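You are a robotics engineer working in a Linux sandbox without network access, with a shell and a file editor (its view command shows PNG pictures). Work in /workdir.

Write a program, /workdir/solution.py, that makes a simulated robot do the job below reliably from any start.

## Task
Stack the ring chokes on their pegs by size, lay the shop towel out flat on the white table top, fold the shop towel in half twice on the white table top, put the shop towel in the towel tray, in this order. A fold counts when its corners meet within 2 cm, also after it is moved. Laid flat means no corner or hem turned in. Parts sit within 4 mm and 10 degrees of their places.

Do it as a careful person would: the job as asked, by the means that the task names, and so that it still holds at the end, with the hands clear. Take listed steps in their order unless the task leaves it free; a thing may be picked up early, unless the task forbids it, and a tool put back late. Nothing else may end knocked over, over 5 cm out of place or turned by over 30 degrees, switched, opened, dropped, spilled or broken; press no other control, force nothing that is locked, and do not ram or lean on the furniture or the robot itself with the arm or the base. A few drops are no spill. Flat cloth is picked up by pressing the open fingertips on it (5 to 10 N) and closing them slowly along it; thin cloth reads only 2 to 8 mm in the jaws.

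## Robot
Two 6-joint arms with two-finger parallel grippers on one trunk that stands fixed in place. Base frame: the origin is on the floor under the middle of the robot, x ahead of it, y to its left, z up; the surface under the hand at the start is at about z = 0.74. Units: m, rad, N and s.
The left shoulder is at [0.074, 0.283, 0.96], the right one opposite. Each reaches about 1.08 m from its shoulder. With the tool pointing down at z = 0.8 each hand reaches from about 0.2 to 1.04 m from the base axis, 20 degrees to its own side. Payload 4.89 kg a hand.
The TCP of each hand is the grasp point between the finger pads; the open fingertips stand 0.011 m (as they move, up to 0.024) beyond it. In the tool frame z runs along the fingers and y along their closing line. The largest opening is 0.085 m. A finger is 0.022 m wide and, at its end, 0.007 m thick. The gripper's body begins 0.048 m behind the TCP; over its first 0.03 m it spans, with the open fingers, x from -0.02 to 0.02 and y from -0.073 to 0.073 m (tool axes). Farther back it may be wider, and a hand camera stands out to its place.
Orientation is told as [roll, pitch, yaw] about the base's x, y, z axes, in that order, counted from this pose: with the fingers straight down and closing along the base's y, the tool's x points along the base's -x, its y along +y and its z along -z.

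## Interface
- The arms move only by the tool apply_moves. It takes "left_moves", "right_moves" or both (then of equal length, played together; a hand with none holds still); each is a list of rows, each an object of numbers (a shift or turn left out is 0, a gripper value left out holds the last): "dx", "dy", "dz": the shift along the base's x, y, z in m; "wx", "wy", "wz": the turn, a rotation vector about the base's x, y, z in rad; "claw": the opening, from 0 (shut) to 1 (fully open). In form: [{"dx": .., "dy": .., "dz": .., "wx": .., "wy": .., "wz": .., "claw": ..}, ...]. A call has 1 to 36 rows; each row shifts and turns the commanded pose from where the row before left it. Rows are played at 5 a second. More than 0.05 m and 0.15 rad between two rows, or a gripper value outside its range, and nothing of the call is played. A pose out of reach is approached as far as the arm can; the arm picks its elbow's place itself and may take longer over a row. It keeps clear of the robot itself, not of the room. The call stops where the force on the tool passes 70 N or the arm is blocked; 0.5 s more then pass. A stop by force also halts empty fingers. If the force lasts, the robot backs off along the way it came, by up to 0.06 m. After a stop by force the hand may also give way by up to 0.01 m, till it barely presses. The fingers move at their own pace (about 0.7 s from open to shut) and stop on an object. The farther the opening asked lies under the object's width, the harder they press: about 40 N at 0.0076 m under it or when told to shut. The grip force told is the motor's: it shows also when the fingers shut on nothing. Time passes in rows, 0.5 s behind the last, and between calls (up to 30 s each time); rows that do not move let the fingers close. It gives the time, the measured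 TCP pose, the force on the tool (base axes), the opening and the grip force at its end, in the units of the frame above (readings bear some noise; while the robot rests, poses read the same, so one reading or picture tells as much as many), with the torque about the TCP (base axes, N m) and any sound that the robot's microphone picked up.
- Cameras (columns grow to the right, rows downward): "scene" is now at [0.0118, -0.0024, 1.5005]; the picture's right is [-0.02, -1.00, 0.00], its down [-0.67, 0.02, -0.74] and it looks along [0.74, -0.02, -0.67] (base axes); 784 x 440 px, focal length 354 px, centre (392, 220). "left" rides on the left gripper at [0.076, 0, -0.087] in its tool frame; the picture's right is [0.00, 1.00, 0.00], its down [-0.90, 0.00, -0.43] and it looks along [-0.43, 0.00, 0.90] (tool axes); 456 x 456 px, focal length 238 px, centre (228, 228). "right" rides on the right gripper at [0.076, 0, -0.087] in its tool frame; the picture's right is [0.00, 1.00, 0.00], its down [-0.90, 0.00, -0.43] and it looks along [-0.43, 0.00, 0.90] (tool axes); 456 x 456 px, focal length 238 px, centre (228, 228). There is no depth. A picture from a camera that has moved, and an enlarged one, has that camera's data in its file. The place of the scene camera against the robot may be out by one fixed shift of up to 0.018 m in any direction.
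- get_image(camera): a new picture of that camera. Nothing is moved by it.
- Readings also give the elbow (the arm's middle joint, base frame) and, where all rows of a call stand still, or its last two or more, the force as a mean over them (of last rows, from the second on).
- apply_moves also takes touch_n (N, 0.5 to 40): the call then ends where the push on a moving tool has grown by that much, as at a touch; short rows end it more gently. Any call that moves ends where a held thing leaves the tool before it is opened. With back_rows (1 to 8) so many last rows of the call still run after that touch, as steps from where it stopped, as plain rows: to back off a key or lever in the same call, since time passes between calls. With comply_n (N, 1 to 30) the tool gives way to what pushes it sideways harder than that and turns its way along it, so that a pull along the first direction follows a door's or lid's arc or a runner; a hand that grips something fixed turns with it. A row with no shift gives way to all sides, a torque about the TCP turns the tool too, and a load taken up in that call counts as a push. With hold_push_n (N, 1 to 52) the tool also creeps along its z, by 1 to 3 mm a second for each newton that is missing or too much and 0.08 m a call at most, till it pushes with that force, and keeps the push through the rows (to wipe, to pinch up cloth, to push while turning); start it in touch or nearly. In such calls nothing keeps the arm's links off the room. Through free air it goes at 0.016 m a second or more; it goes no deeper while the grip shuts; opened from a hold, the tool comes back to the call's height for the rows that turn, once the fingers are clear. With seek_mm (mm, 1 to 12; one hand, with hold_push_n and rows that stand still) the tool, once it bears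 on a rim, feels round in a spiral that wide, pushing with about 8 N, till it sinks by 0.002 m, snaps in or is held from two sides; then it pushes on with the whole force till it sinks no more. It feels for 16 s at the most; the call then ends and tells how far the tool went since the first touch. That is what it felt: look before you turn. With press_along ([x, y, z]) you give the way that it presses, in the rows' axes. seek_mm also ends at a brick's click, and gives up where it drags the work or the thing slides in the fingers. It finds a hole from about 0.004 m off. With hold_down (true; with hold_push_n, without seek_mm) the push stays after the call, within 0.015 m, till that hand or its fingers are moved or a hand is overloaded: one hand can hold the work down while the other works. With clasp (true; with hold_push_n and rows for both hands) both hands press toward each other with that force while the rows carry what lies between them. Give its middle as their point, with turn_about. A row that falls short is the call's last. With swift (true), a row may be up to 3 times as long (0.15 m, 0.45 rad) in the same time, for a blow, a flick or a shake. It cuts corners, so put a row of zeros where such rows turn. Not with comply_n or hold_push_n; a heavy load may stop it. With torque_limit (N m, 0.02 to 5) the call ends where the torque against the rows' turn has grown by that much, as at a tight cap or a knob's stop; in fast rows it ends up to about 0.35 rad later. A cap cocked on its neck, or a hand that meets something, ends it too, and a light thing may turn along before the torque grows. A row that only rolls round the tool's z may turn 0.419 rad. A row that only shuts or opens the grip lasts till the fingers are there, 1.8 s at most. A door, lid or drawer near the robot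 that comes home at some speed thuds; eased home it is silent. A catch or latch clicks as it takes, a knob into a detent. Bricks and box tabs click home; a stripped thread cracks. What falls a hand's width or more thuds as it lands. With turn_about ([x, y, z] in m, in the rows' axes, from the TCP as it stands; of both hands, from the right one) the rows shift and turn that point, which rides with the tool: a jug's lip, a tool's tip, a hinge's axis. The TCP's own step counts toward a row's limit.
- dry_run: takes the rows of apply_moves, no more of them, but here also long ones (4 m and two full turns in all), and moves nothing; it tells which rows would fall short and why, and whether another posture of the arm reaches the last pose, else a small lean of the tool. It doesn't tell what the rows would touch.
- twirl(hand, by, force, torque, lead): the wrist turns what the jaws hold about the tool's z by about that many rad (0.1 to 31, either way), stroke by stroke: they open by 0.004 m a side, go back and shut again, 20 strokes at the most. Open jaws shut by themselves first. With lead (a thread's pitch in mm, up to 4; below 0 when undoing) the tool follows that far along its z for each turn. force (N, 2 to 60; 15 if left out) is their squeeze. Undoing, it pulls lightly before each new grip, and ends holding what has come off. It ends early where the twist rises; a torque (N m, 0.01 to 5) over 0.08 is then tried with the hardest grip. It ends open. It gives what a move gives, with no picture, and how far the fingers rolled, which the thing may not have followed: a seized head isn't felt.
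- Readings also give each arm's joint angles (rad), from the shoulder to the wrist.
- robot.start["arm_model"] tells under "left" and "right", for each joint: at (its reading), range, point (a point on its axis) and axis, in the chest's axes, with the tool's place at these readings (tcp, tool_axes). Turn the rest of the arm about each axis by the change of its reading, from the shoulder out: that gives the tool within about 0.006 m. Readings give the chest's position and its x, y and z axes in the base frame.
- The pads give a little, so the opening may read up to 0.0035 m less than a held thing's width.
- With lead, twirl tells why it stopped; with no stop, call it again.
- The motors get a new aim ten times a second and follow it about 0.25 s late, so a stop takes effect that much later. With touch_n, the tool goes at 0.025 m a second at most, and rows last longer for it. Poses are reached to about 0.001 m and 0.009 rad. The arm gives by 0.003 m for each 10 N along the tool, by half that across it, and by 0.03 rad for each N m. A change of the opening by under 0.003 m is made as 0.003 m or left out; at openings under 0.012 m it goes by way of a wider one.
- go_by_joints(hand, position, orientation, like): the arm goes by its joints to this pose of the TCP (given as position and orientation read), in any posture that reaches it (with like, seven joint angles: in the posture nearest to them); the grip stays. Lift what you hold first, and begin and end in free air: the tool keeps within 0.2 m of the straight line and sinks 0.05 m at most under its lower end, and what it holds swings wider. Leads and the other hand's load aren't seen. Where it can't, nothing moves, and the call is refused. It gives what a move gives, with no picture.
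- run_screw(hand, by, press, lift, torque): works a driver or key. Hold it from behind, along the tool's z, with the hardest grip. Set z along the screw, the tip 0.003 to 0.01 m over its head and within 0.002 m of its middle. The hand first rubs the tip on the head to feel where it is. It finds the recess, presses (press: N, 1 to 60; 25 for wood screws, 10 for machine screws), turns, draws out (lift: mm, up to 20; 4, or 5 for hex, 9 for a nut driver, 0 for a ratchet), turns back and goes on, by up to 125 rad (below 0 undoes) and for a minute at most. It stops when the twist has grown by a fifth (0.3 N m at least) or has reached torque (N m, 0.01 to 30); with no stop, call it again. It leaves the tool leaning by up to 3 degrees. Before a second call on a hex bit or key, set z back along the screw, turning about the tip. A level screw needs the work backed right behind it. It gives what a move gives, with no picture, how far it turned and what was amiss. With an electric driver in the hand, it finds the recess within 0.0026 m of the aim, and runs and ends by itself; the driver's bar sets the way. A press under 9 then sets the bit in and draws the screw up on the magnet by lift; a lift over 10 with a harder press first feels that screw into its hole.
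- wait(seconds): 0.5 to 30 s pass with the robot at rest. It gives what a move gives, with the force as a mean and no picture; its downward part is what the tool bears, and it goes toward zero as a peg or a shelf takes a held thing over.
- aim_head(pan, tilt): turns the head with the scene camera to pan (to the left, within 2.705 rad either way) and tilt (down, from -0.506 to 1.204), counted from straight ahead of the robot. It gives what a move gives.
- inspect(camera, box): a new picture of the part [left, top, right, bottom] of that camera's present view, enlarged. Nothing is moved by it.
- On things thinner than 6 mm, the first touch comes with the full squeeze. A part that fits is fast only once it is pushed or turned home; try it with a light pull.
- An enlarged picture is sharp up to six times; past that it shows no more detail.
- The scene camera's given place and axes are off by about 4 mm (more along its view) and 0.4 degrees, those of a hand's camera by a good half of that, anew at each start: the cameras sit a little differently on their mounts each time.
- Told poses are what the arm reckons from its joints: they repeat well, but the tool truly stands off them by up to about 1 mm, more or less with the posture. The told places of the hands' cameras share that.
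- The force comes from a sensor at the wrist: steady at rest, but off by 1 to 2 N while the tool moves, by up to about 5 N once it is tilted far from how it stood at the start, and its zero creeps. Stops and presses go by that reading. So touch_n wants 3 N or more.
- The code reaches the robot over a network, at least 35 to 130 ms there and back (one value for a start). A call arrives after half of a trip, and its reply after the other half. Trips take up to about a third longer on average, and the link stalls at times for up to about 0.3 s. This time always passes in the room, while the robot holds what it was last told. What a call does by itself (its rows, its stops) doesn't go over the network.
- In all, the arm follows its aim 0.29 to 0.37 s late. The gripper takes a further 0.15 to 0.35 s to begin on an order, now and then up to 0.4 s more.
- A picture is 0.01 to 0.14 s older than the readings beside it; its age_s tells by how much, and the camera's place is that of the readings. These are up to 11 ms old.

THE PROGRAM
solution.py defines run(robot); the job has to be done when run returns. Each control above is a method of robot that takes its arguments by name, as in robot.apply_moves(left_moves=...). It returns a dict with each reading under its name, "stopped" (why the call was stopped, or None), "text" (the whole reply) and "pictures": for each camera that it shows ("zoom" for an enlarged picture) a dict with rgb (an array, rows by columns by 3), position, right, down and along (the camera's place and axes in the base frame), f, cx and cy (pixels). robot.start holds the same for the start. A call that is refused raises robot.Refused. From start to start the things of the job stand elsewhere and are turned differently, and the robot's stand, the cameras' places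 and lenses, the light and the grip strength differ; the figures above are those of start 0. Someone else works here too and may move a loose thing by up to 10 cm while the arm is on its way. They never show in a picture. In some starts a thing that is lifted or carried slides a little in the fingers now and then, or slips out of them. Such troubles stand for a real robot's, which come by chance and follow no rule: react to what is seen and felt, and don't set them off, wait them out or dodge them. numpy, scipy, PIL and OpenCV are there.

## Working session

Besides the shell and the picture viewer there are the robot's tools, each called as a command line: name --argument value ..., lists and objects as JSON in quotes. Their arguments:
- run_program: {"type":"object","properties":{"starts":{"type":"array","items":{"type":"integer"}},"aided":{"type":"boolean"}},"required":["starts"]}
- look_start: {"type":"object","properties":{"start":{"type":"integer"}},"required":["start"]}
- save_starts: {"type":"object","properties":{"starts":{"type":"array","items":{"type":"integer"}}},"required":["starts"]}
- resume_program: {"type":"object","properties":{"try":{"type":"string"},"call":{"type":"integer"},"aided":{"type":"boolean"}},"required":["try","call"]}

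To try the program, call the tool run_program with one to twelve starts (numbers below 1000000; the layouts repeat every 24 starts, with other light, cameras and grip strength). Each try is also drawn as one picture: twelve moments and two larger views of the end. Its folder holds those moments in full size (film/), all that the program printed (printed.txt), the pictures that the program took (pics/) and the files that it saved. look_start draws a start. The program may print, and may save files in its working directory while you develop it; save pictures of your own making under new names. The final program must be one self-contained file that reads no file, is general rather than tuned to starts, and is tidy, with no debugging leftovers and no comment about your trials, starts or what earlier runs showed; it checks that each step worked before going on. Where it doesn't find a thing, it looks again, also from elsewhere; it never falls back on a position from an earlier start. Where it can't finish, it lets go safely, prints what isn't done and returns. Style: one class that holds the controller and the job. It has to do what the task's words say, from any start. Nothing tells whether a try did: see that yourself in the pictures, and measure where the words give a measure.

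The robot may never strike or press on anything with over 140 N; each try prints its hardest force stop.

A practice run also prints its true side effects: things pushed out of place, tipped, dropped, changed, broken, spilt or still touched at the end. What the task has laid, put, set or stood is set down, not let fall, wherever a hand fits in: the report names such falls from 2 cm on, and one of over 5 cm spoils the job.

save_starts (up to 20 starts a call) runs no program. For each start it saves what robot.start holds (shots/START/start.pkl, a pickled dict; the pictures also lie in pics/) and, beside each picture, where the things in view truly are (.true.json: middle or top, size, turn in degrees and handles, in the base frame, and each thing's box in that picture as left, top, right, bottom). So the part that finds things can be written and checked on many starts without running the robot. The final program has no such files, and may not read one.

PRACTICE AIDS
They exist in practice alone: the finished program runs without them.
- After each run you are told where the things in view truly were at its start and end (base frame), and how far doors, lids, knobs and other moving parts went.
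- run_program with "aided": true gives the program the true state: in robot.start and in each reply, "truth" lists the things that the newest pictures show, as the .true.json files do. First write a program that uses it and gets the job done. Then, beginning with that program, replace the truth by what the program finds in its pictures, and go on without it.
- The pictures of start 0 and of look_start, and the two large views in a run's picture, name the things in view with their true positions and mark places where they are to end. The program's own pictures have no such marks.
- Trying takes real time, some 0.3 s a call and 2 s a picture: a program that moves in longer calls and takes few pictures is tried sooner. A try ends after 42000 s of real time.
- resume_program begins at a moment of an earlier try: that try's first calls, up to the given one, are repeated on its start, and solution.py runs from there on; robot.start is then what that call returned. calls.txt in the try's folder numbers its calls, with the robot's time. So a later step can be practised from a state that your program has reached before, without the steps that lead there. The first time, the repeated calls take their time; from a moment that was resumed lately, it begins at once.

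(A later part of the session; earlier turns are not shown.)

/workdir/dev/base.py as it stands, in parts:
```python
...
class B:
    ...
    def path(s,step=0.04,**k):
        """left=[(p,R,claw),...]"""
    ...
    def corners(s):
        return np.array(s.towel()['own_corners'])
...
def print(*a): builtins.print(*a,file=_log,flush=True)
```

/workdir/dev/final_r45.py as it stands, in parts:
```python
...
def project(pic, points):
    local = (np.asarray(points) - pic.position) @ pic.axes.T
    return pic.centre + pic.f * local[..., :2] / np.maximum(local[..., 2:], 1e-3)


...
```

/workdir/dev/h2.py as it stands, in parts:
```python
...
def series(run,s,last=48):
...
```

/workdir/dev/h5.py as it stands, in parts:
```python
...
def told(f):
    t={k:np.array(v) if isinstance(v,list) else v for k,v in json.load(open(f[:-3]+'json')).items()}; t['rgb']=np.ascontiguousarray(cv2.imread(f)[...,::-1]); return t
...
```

View /workdir/dev/v.png

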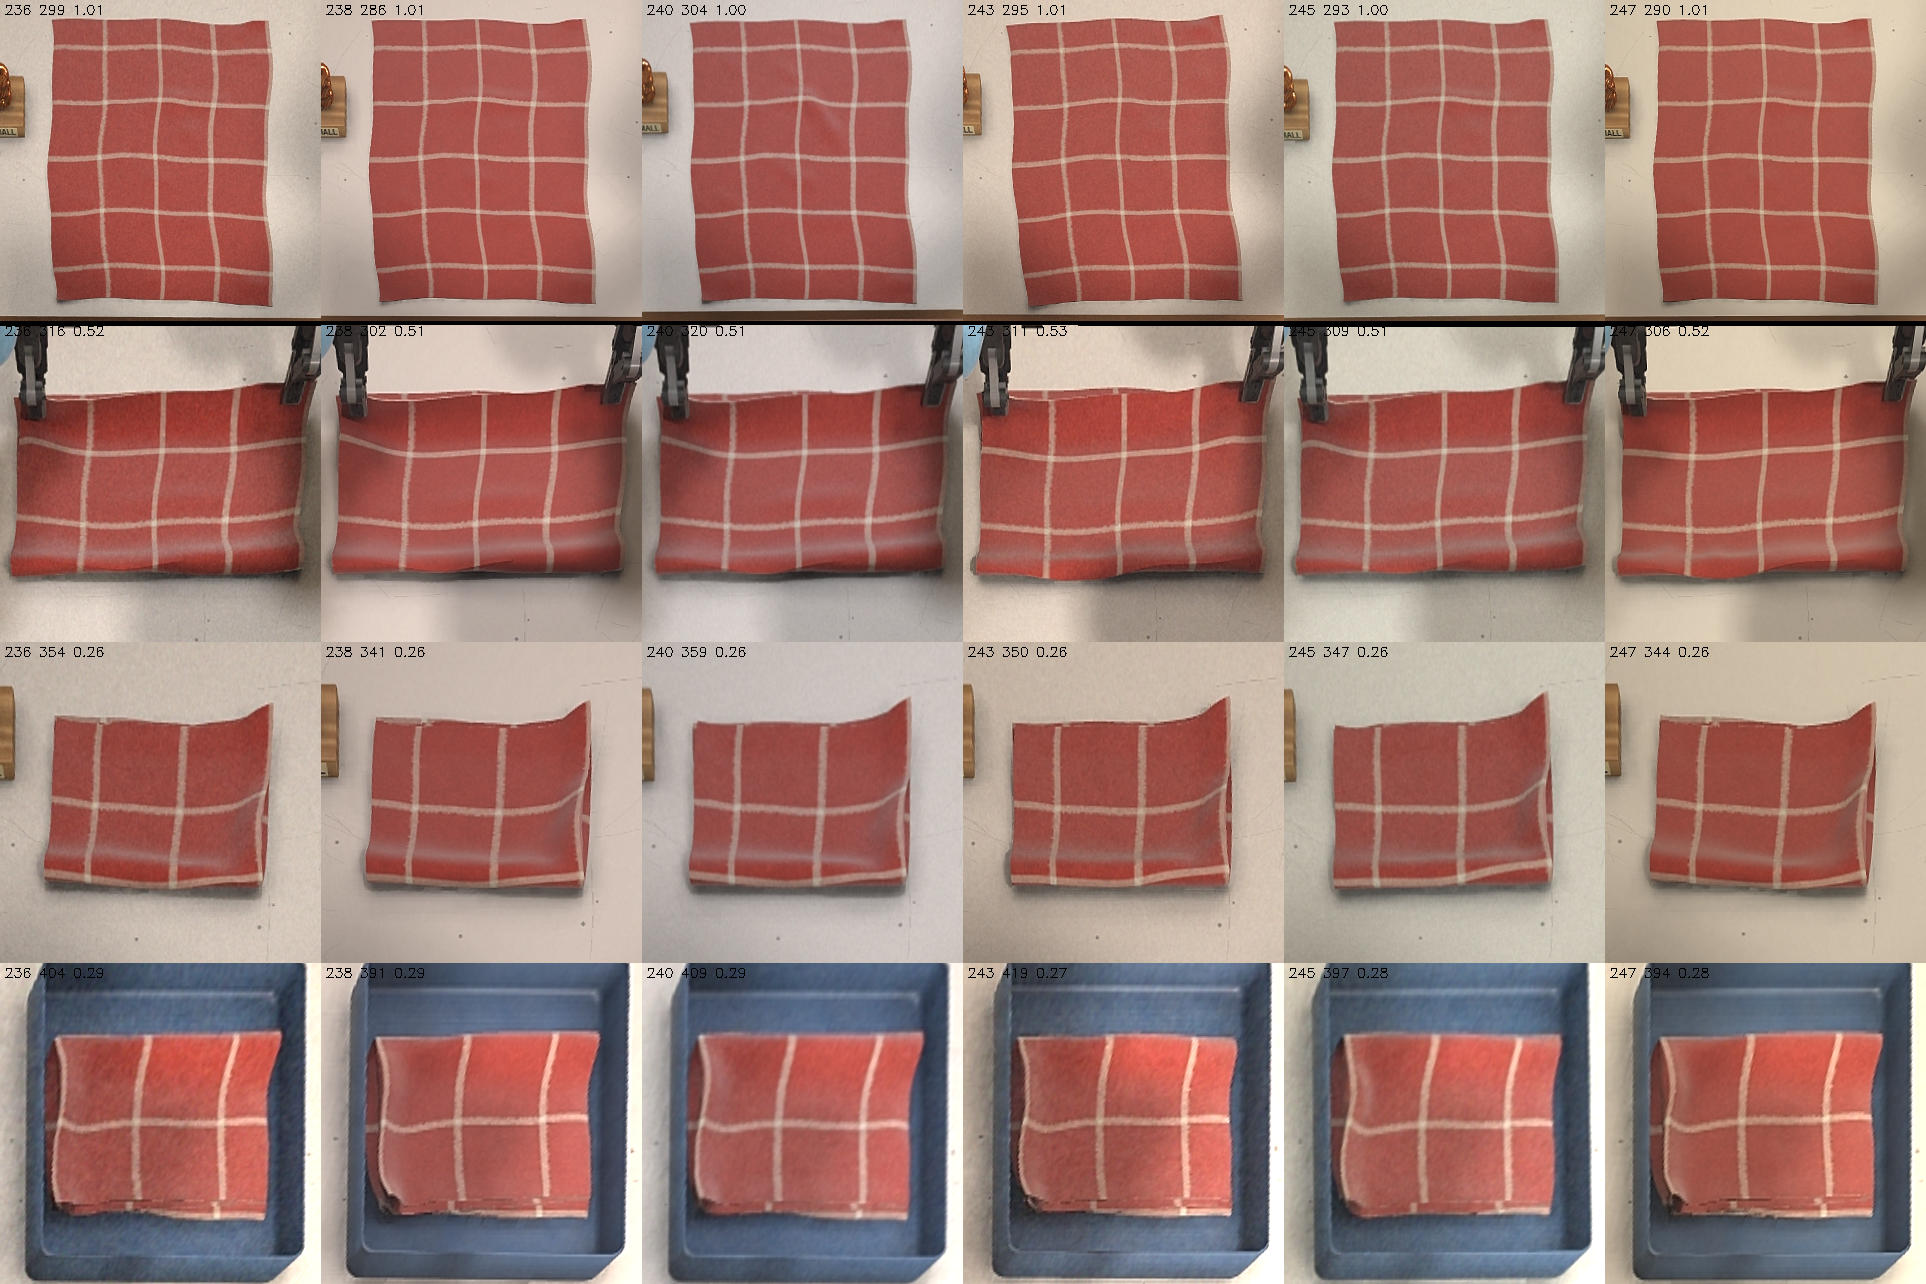

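```bash
cd /workdir; head -30 dev/h1.py; echo ----; head -30 dev/h3.py; echo ---; head -5 dev/h2.py dev/h4.py dev/h5.py
```

```text
# h1.py out run start first last ncols size : scene zooms redrawn from above
import sys,glob,json,re,cv2,numpy as np,importlib.util
spec=importlib.util.spec_from_file_location('s','/workdir/solution.py'); m=importlib.util.module_from_spec(spec); spec.loader.exec_module(m)
out,run,s,a,b,n,size=sys.argv[1:8]; a,b,n,size=int(a),int(b),int(n),int(size); T=[]
job=object.__new__(m.Job); job.mount={'scene':np.zeros(6)}; job.white={}; job.table_z=.74; job.table=np.array([[.6,-.7],[1.18,.45]])
for f in sorted(glob.glob(f'runs/{run}_start{s}/pics/*zoom.png')):
    k=int(f[-12:-9])
    if not a<=k<=b: continue
    t=json.load(open(f[:-3]+'json'))
    if t['position'][2]<1.4: continue
    t={q:np.array(v) for q,v in t.items()}; t['rgb']=cv2.imread(f)[...,::-1]
    pic=job.develop('scene',t); w=job.towel_in(m.top_view(pic,(.85,-.2),(.33,.55),.742,.001))
    if not w: continue
    print(k,np.round(w.corners*1000).astype(int).tolist(),np.round(w.sides*1000))
    h=np.ptp(w.outline,axis=0).max()/2+.025; c=(w.outline.min(0)+w.outline.max(0))/2
    pic.colours=pic.told['rgb'].astype(np.float32)
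    im=np.nan_to_num(m.top_view(pic,c,h,.742,h/(size//2)).colours)[::-1,::-1,::-1]; im=np.clip(im*200/np.percentile(im,90),0,255).astype(np.uint8).copy()
    cv2.putText(im,f'{s} {k}',(4,14),0,.5,(0,0,0),1); T.append(im)
while len(T)%n: T.append(np.zeros_like(T[0]))
cv2.imwrite(out,np.vstack([np.hstack(T[i:i+n]) for i in range(0,len(T),n)]))
----
# h3.py out run starts offsets : pictures counted from the last flat one, redrawn from above
import sys,cv2,numpy as np
sys.path.insert(0,'dev')
from h2 import series,m
out,run=sys.argv[1:3]; size=int(sys.argv[5]); cols=[]
for s in sys.argv[3].split(','):
    job,S=series(run,s); i1=max(i for i,x in enumerate(S) if x[3]>.9); col=[]
    for o in map(int,sys.argv[4].split(',')):
        f,pic,w,a=S[i1+o]; print(s,f[-12:-9],np.round(w.corners*1000).astype(int).tolist())
        h=np.ptp(w.outline,axis=0).max()/2+.015; c=(w.outline.min(0)+w.outline.max(0))/2
        pic.colours=pic.told['rgb'].astype(np.float32)
        im=np.nan_to_num(m.top_view(pic,c,h,.742,h/(size//2)).colours)[::-1,::-1,::-1]; im=np.clip(im*200/np.percentile(im,90),0,255).astype(np.uint8).copy()
        cv2.putText(im,f'{s} {f[-12:-9]}',(4,14),0,.5,(0,0,0),1); col.append(im)
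    cols.append(np.vstack(col))
cv2.imwrite(out,np.hstack(cols))
---
==> dev/h2.py <==
# replay ways_to_go from the pictures of unaided tries
import sys,glob,json,re,cv2,numpy as np,importlib.util,pickle
np.set_printoptions(linewidth=200,precision=1,suppress=True)
spec=importlib.util.spec_from_file_location('s','/workdir/solution.py'); m=importlib.util.module_from_spec(spec); spec.loader.exec_module(m)
def series(run,s,last=48):

==> dev/h4.py <==
# how far the layers slide on each other in the turn between the folds
import sys,re,glob,numpy as np
from g1 import C,hands,arr
np.set_printoptions(linewidth=220,precision=1,suppress=True)
for run in sys.argv[1:]:

==> dev/h5.py <==
# h5.py run start : the state after prepare(), from a try's own pictures
import sys,glob,json,pickle,cv2,numpy as np,importlib.util
spec=importlib.util.spec_from_file_location('s','/workdir/dev/final_r38.py'); m=importlib.util.module_from_spec(spec); spec.loader.exec_module(m)
run,s=sys.argv[1:3]
def told(f):
```

```bash
cd /workdir; cat > dev/h6.py <<'E'
# h6.py out run starts : the near side of the packet before its last take and in the tray, raw pixels
import sys,cv2,numpy as np
sys.path.insert(0,'dev')
from h2 import series,m
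out,run=sys.argv[1:3]; T=[]
for s in sys.argv[3].split(','):
    job,S=series(run,s); i1=max(i for i,x in enumerate(S) if x[3]>.9)
    small=[i for i in range(i1+1,len(S)) if S[i][3]<.33]
    col=[]
    for i in (small[int(sys.argv[4])],):
        f,pic,w,a=S[i]
        for k in (0,1):
            c=m.project(pic,np.r_[w.corners[k],.745][None])[0]; e=np.linalg.norm(m.project(pic,np.r_[w.corners[k]+(0,.035),.745][None])[0]-c)
            im=cv2.getRectSubPix(np.ascontiguousarray(pic.told['rgb'][...,::-1]),(int(2*e),int(2*e)),tuple(map(float,c))); im=cv2.resize(im,(300,300),interpolation=cv2.INTER_CUBIC)
            im=np.clip(im*220./np.percentile(im,95),0,255).astype(np.uint8); cv2.putText(im,f'{s} {f[-12:-9]} 70mm',(4,14),0,.5,(0,0,0),1); col.append(im)
    T.append(np.vstack(col))
n=6
while len(T)%n: T.append(np.zeros_like(T[0]))
cv2.imwrite(out,np.vstack([np.hstack(T[i:i+n]) for i in range(0,len(T),n)]))
E
python3 dev/h6.py dev/v.png 045 236,237,238,239,240,241,242,243,244,245,246,247 2
```

```text
(no output)
```

View /workdir/dev/v.png

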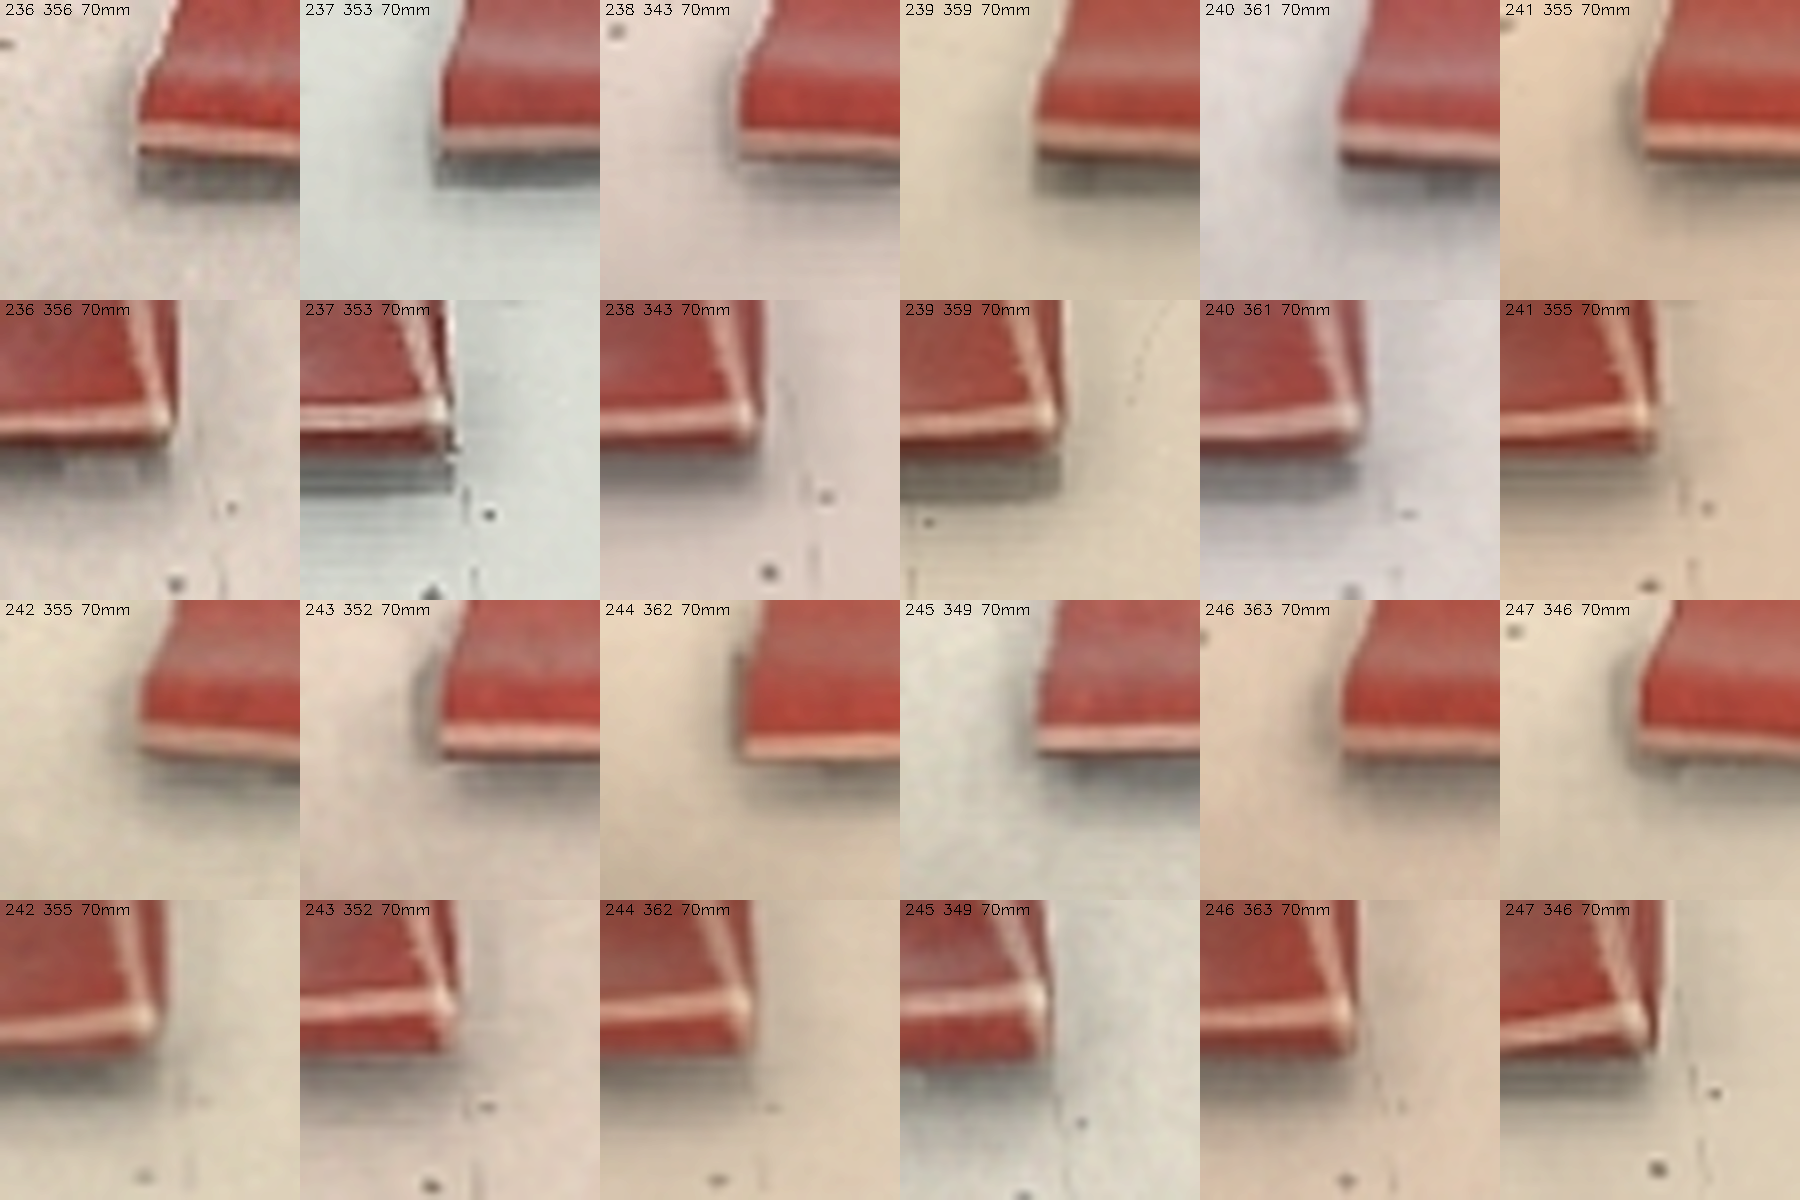

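```bash
cd /workdir; python3 dev/h6.py dev/v.png 045 236,237,238,239,240,241,242,243,244,245,246,247 -5; python3 - <<'E'
import sys
sys.path.insert(0,'dev')
from h2 import series
job,S=series('045','238')
for f,pic,w,a in S[-14:]: print(f[-12:-9], round(a,2), w.middle.round(3))
E
```

```text
342 0.26 [ 0.9 -0. ]
343 0.27 [ 0.9 -0. ]
344 0.26 [ 0.9 -0. ]
354 0.28 [0.7 0.1]
358 0.28 [0.7 0.1]
359 0.27 [0.7 0.1]
369 0.28 [0.7 0.1]
382 0.28 [ 0.8 -0.2]
383 0.29 [ 0.8 -0.2]
384 0.28 [ 0.8 -0.2]
385 0.29 [ 0.8 -0.2]
386 0.28 [ 0.8 -0.2]
387 0.29 [ 0.8 -0.2]
391 0.29 [ 0.8 -0.5]
```

View /workdir/dev/v.png

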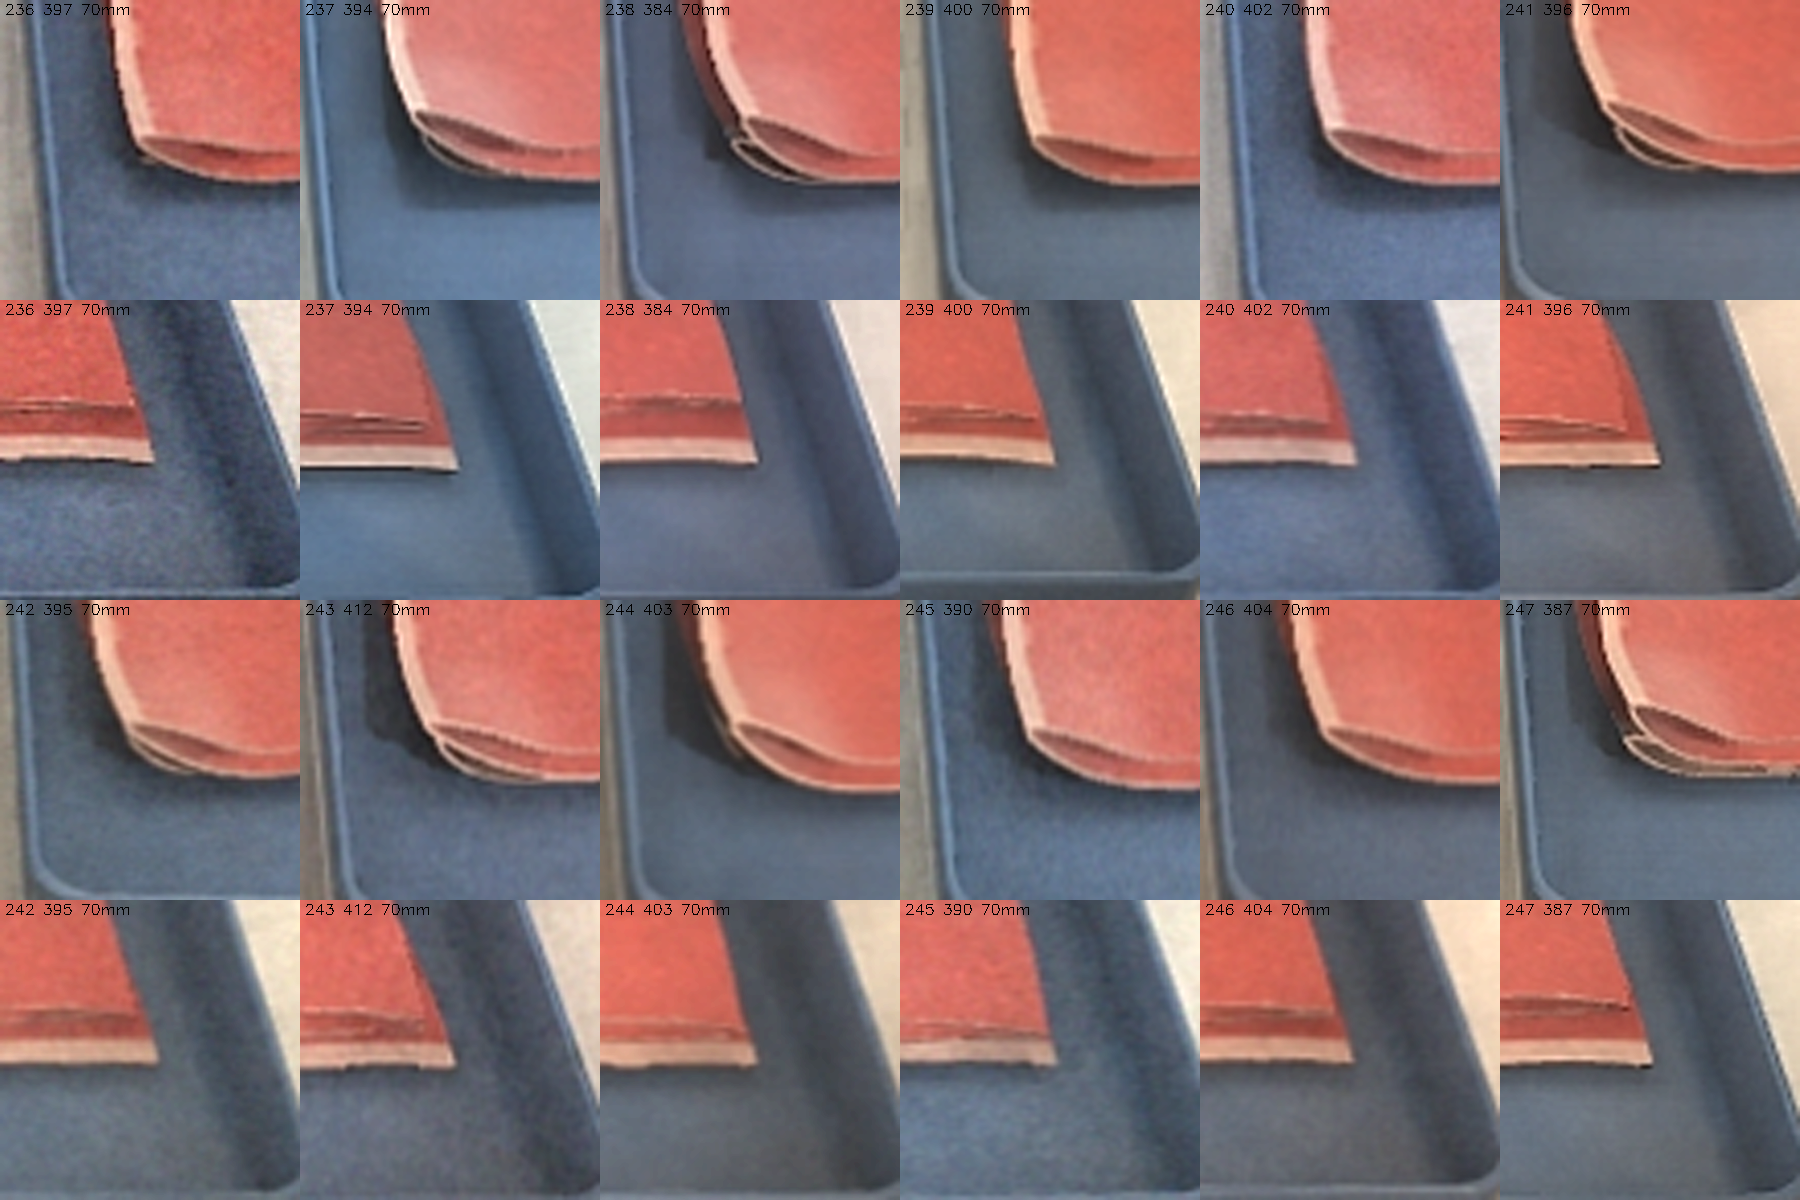

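```bash
cd /workdir; ls runs/045_start243; sed -n 1,5p runs/045_start243/calls.txt | cut -c1-300; sed -n 60,110p runs/045_start243/calls.txt | cut -c1-200; grep -il "left the tool" runs/045*/calls.txt; md5sum solution.py
```

```text
calls.txt
film
film.png
pics
printed.txt
solution.py
1 2.9 s apply_moves
2 4.1 s aim_head
3 5.2 s wait
4 5.4 s get_image
5 5.6 s inspect
60 103.2 s apply_moves
61 105.0 s apply_moves
62 106.3 s apply_moves
63 108.5 s apply_moves
64 108.6 s inspect
65 110.0 s apply_moves
66 111.1 s apply_moves
67 112.3 s apply_moves
68 113.4 s apply_moves
69 115.6 s apply_moves
70 116.9 s apply_moves
71 118.9 s apply_moves
72 120.8 s apply_moves
73 122.0 s apply_moves
74 123.2 s apply_moves
75 124.3 s apply_moves
76 127.4 s apply_moves
77 128.8 s apply_moves
78 130.1 s apply_moves
79 132.8 s apply_moves
80 133.0 s inspect
81 134.4 s apply_moves
82 135.5 s apply_moves
83 136.7 s apply_moves
84 137.8 s apply_moves
85 140.0 s apply_moves
86 142.0 s apply_moves
87 144.7 s apply_moves
88 146.7 s apply_moves
89 147.9 s apply_moves
90 161.6 s apply_moves
91 163.0 s apply_moves
92 164.4 s apply_moves
93 166.8 s apply_moves
94 167.0 s inspect
95 168.4 s apply_moves
96 169.5 s apply_moves
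97 170.7 s apply_moves
98 171.8 s apply_moves
99 174.0 s apply_moves
100 175.9 s apply_moves
101 177.9 s apply_moves
102 179.9 s apply_moves
103 182.7 s apply_moves
104 184.0 s apply_moves
105 185.4 s apply_moves
106 188.0 s apply_moves
107 188.4 s inspect
108 189.8 s apply_moves
109 190.9 s apply_moves
110 192.1 s apply_moves
bfee0f886a858eb5b9f43f9f89804a32  solution.py
```

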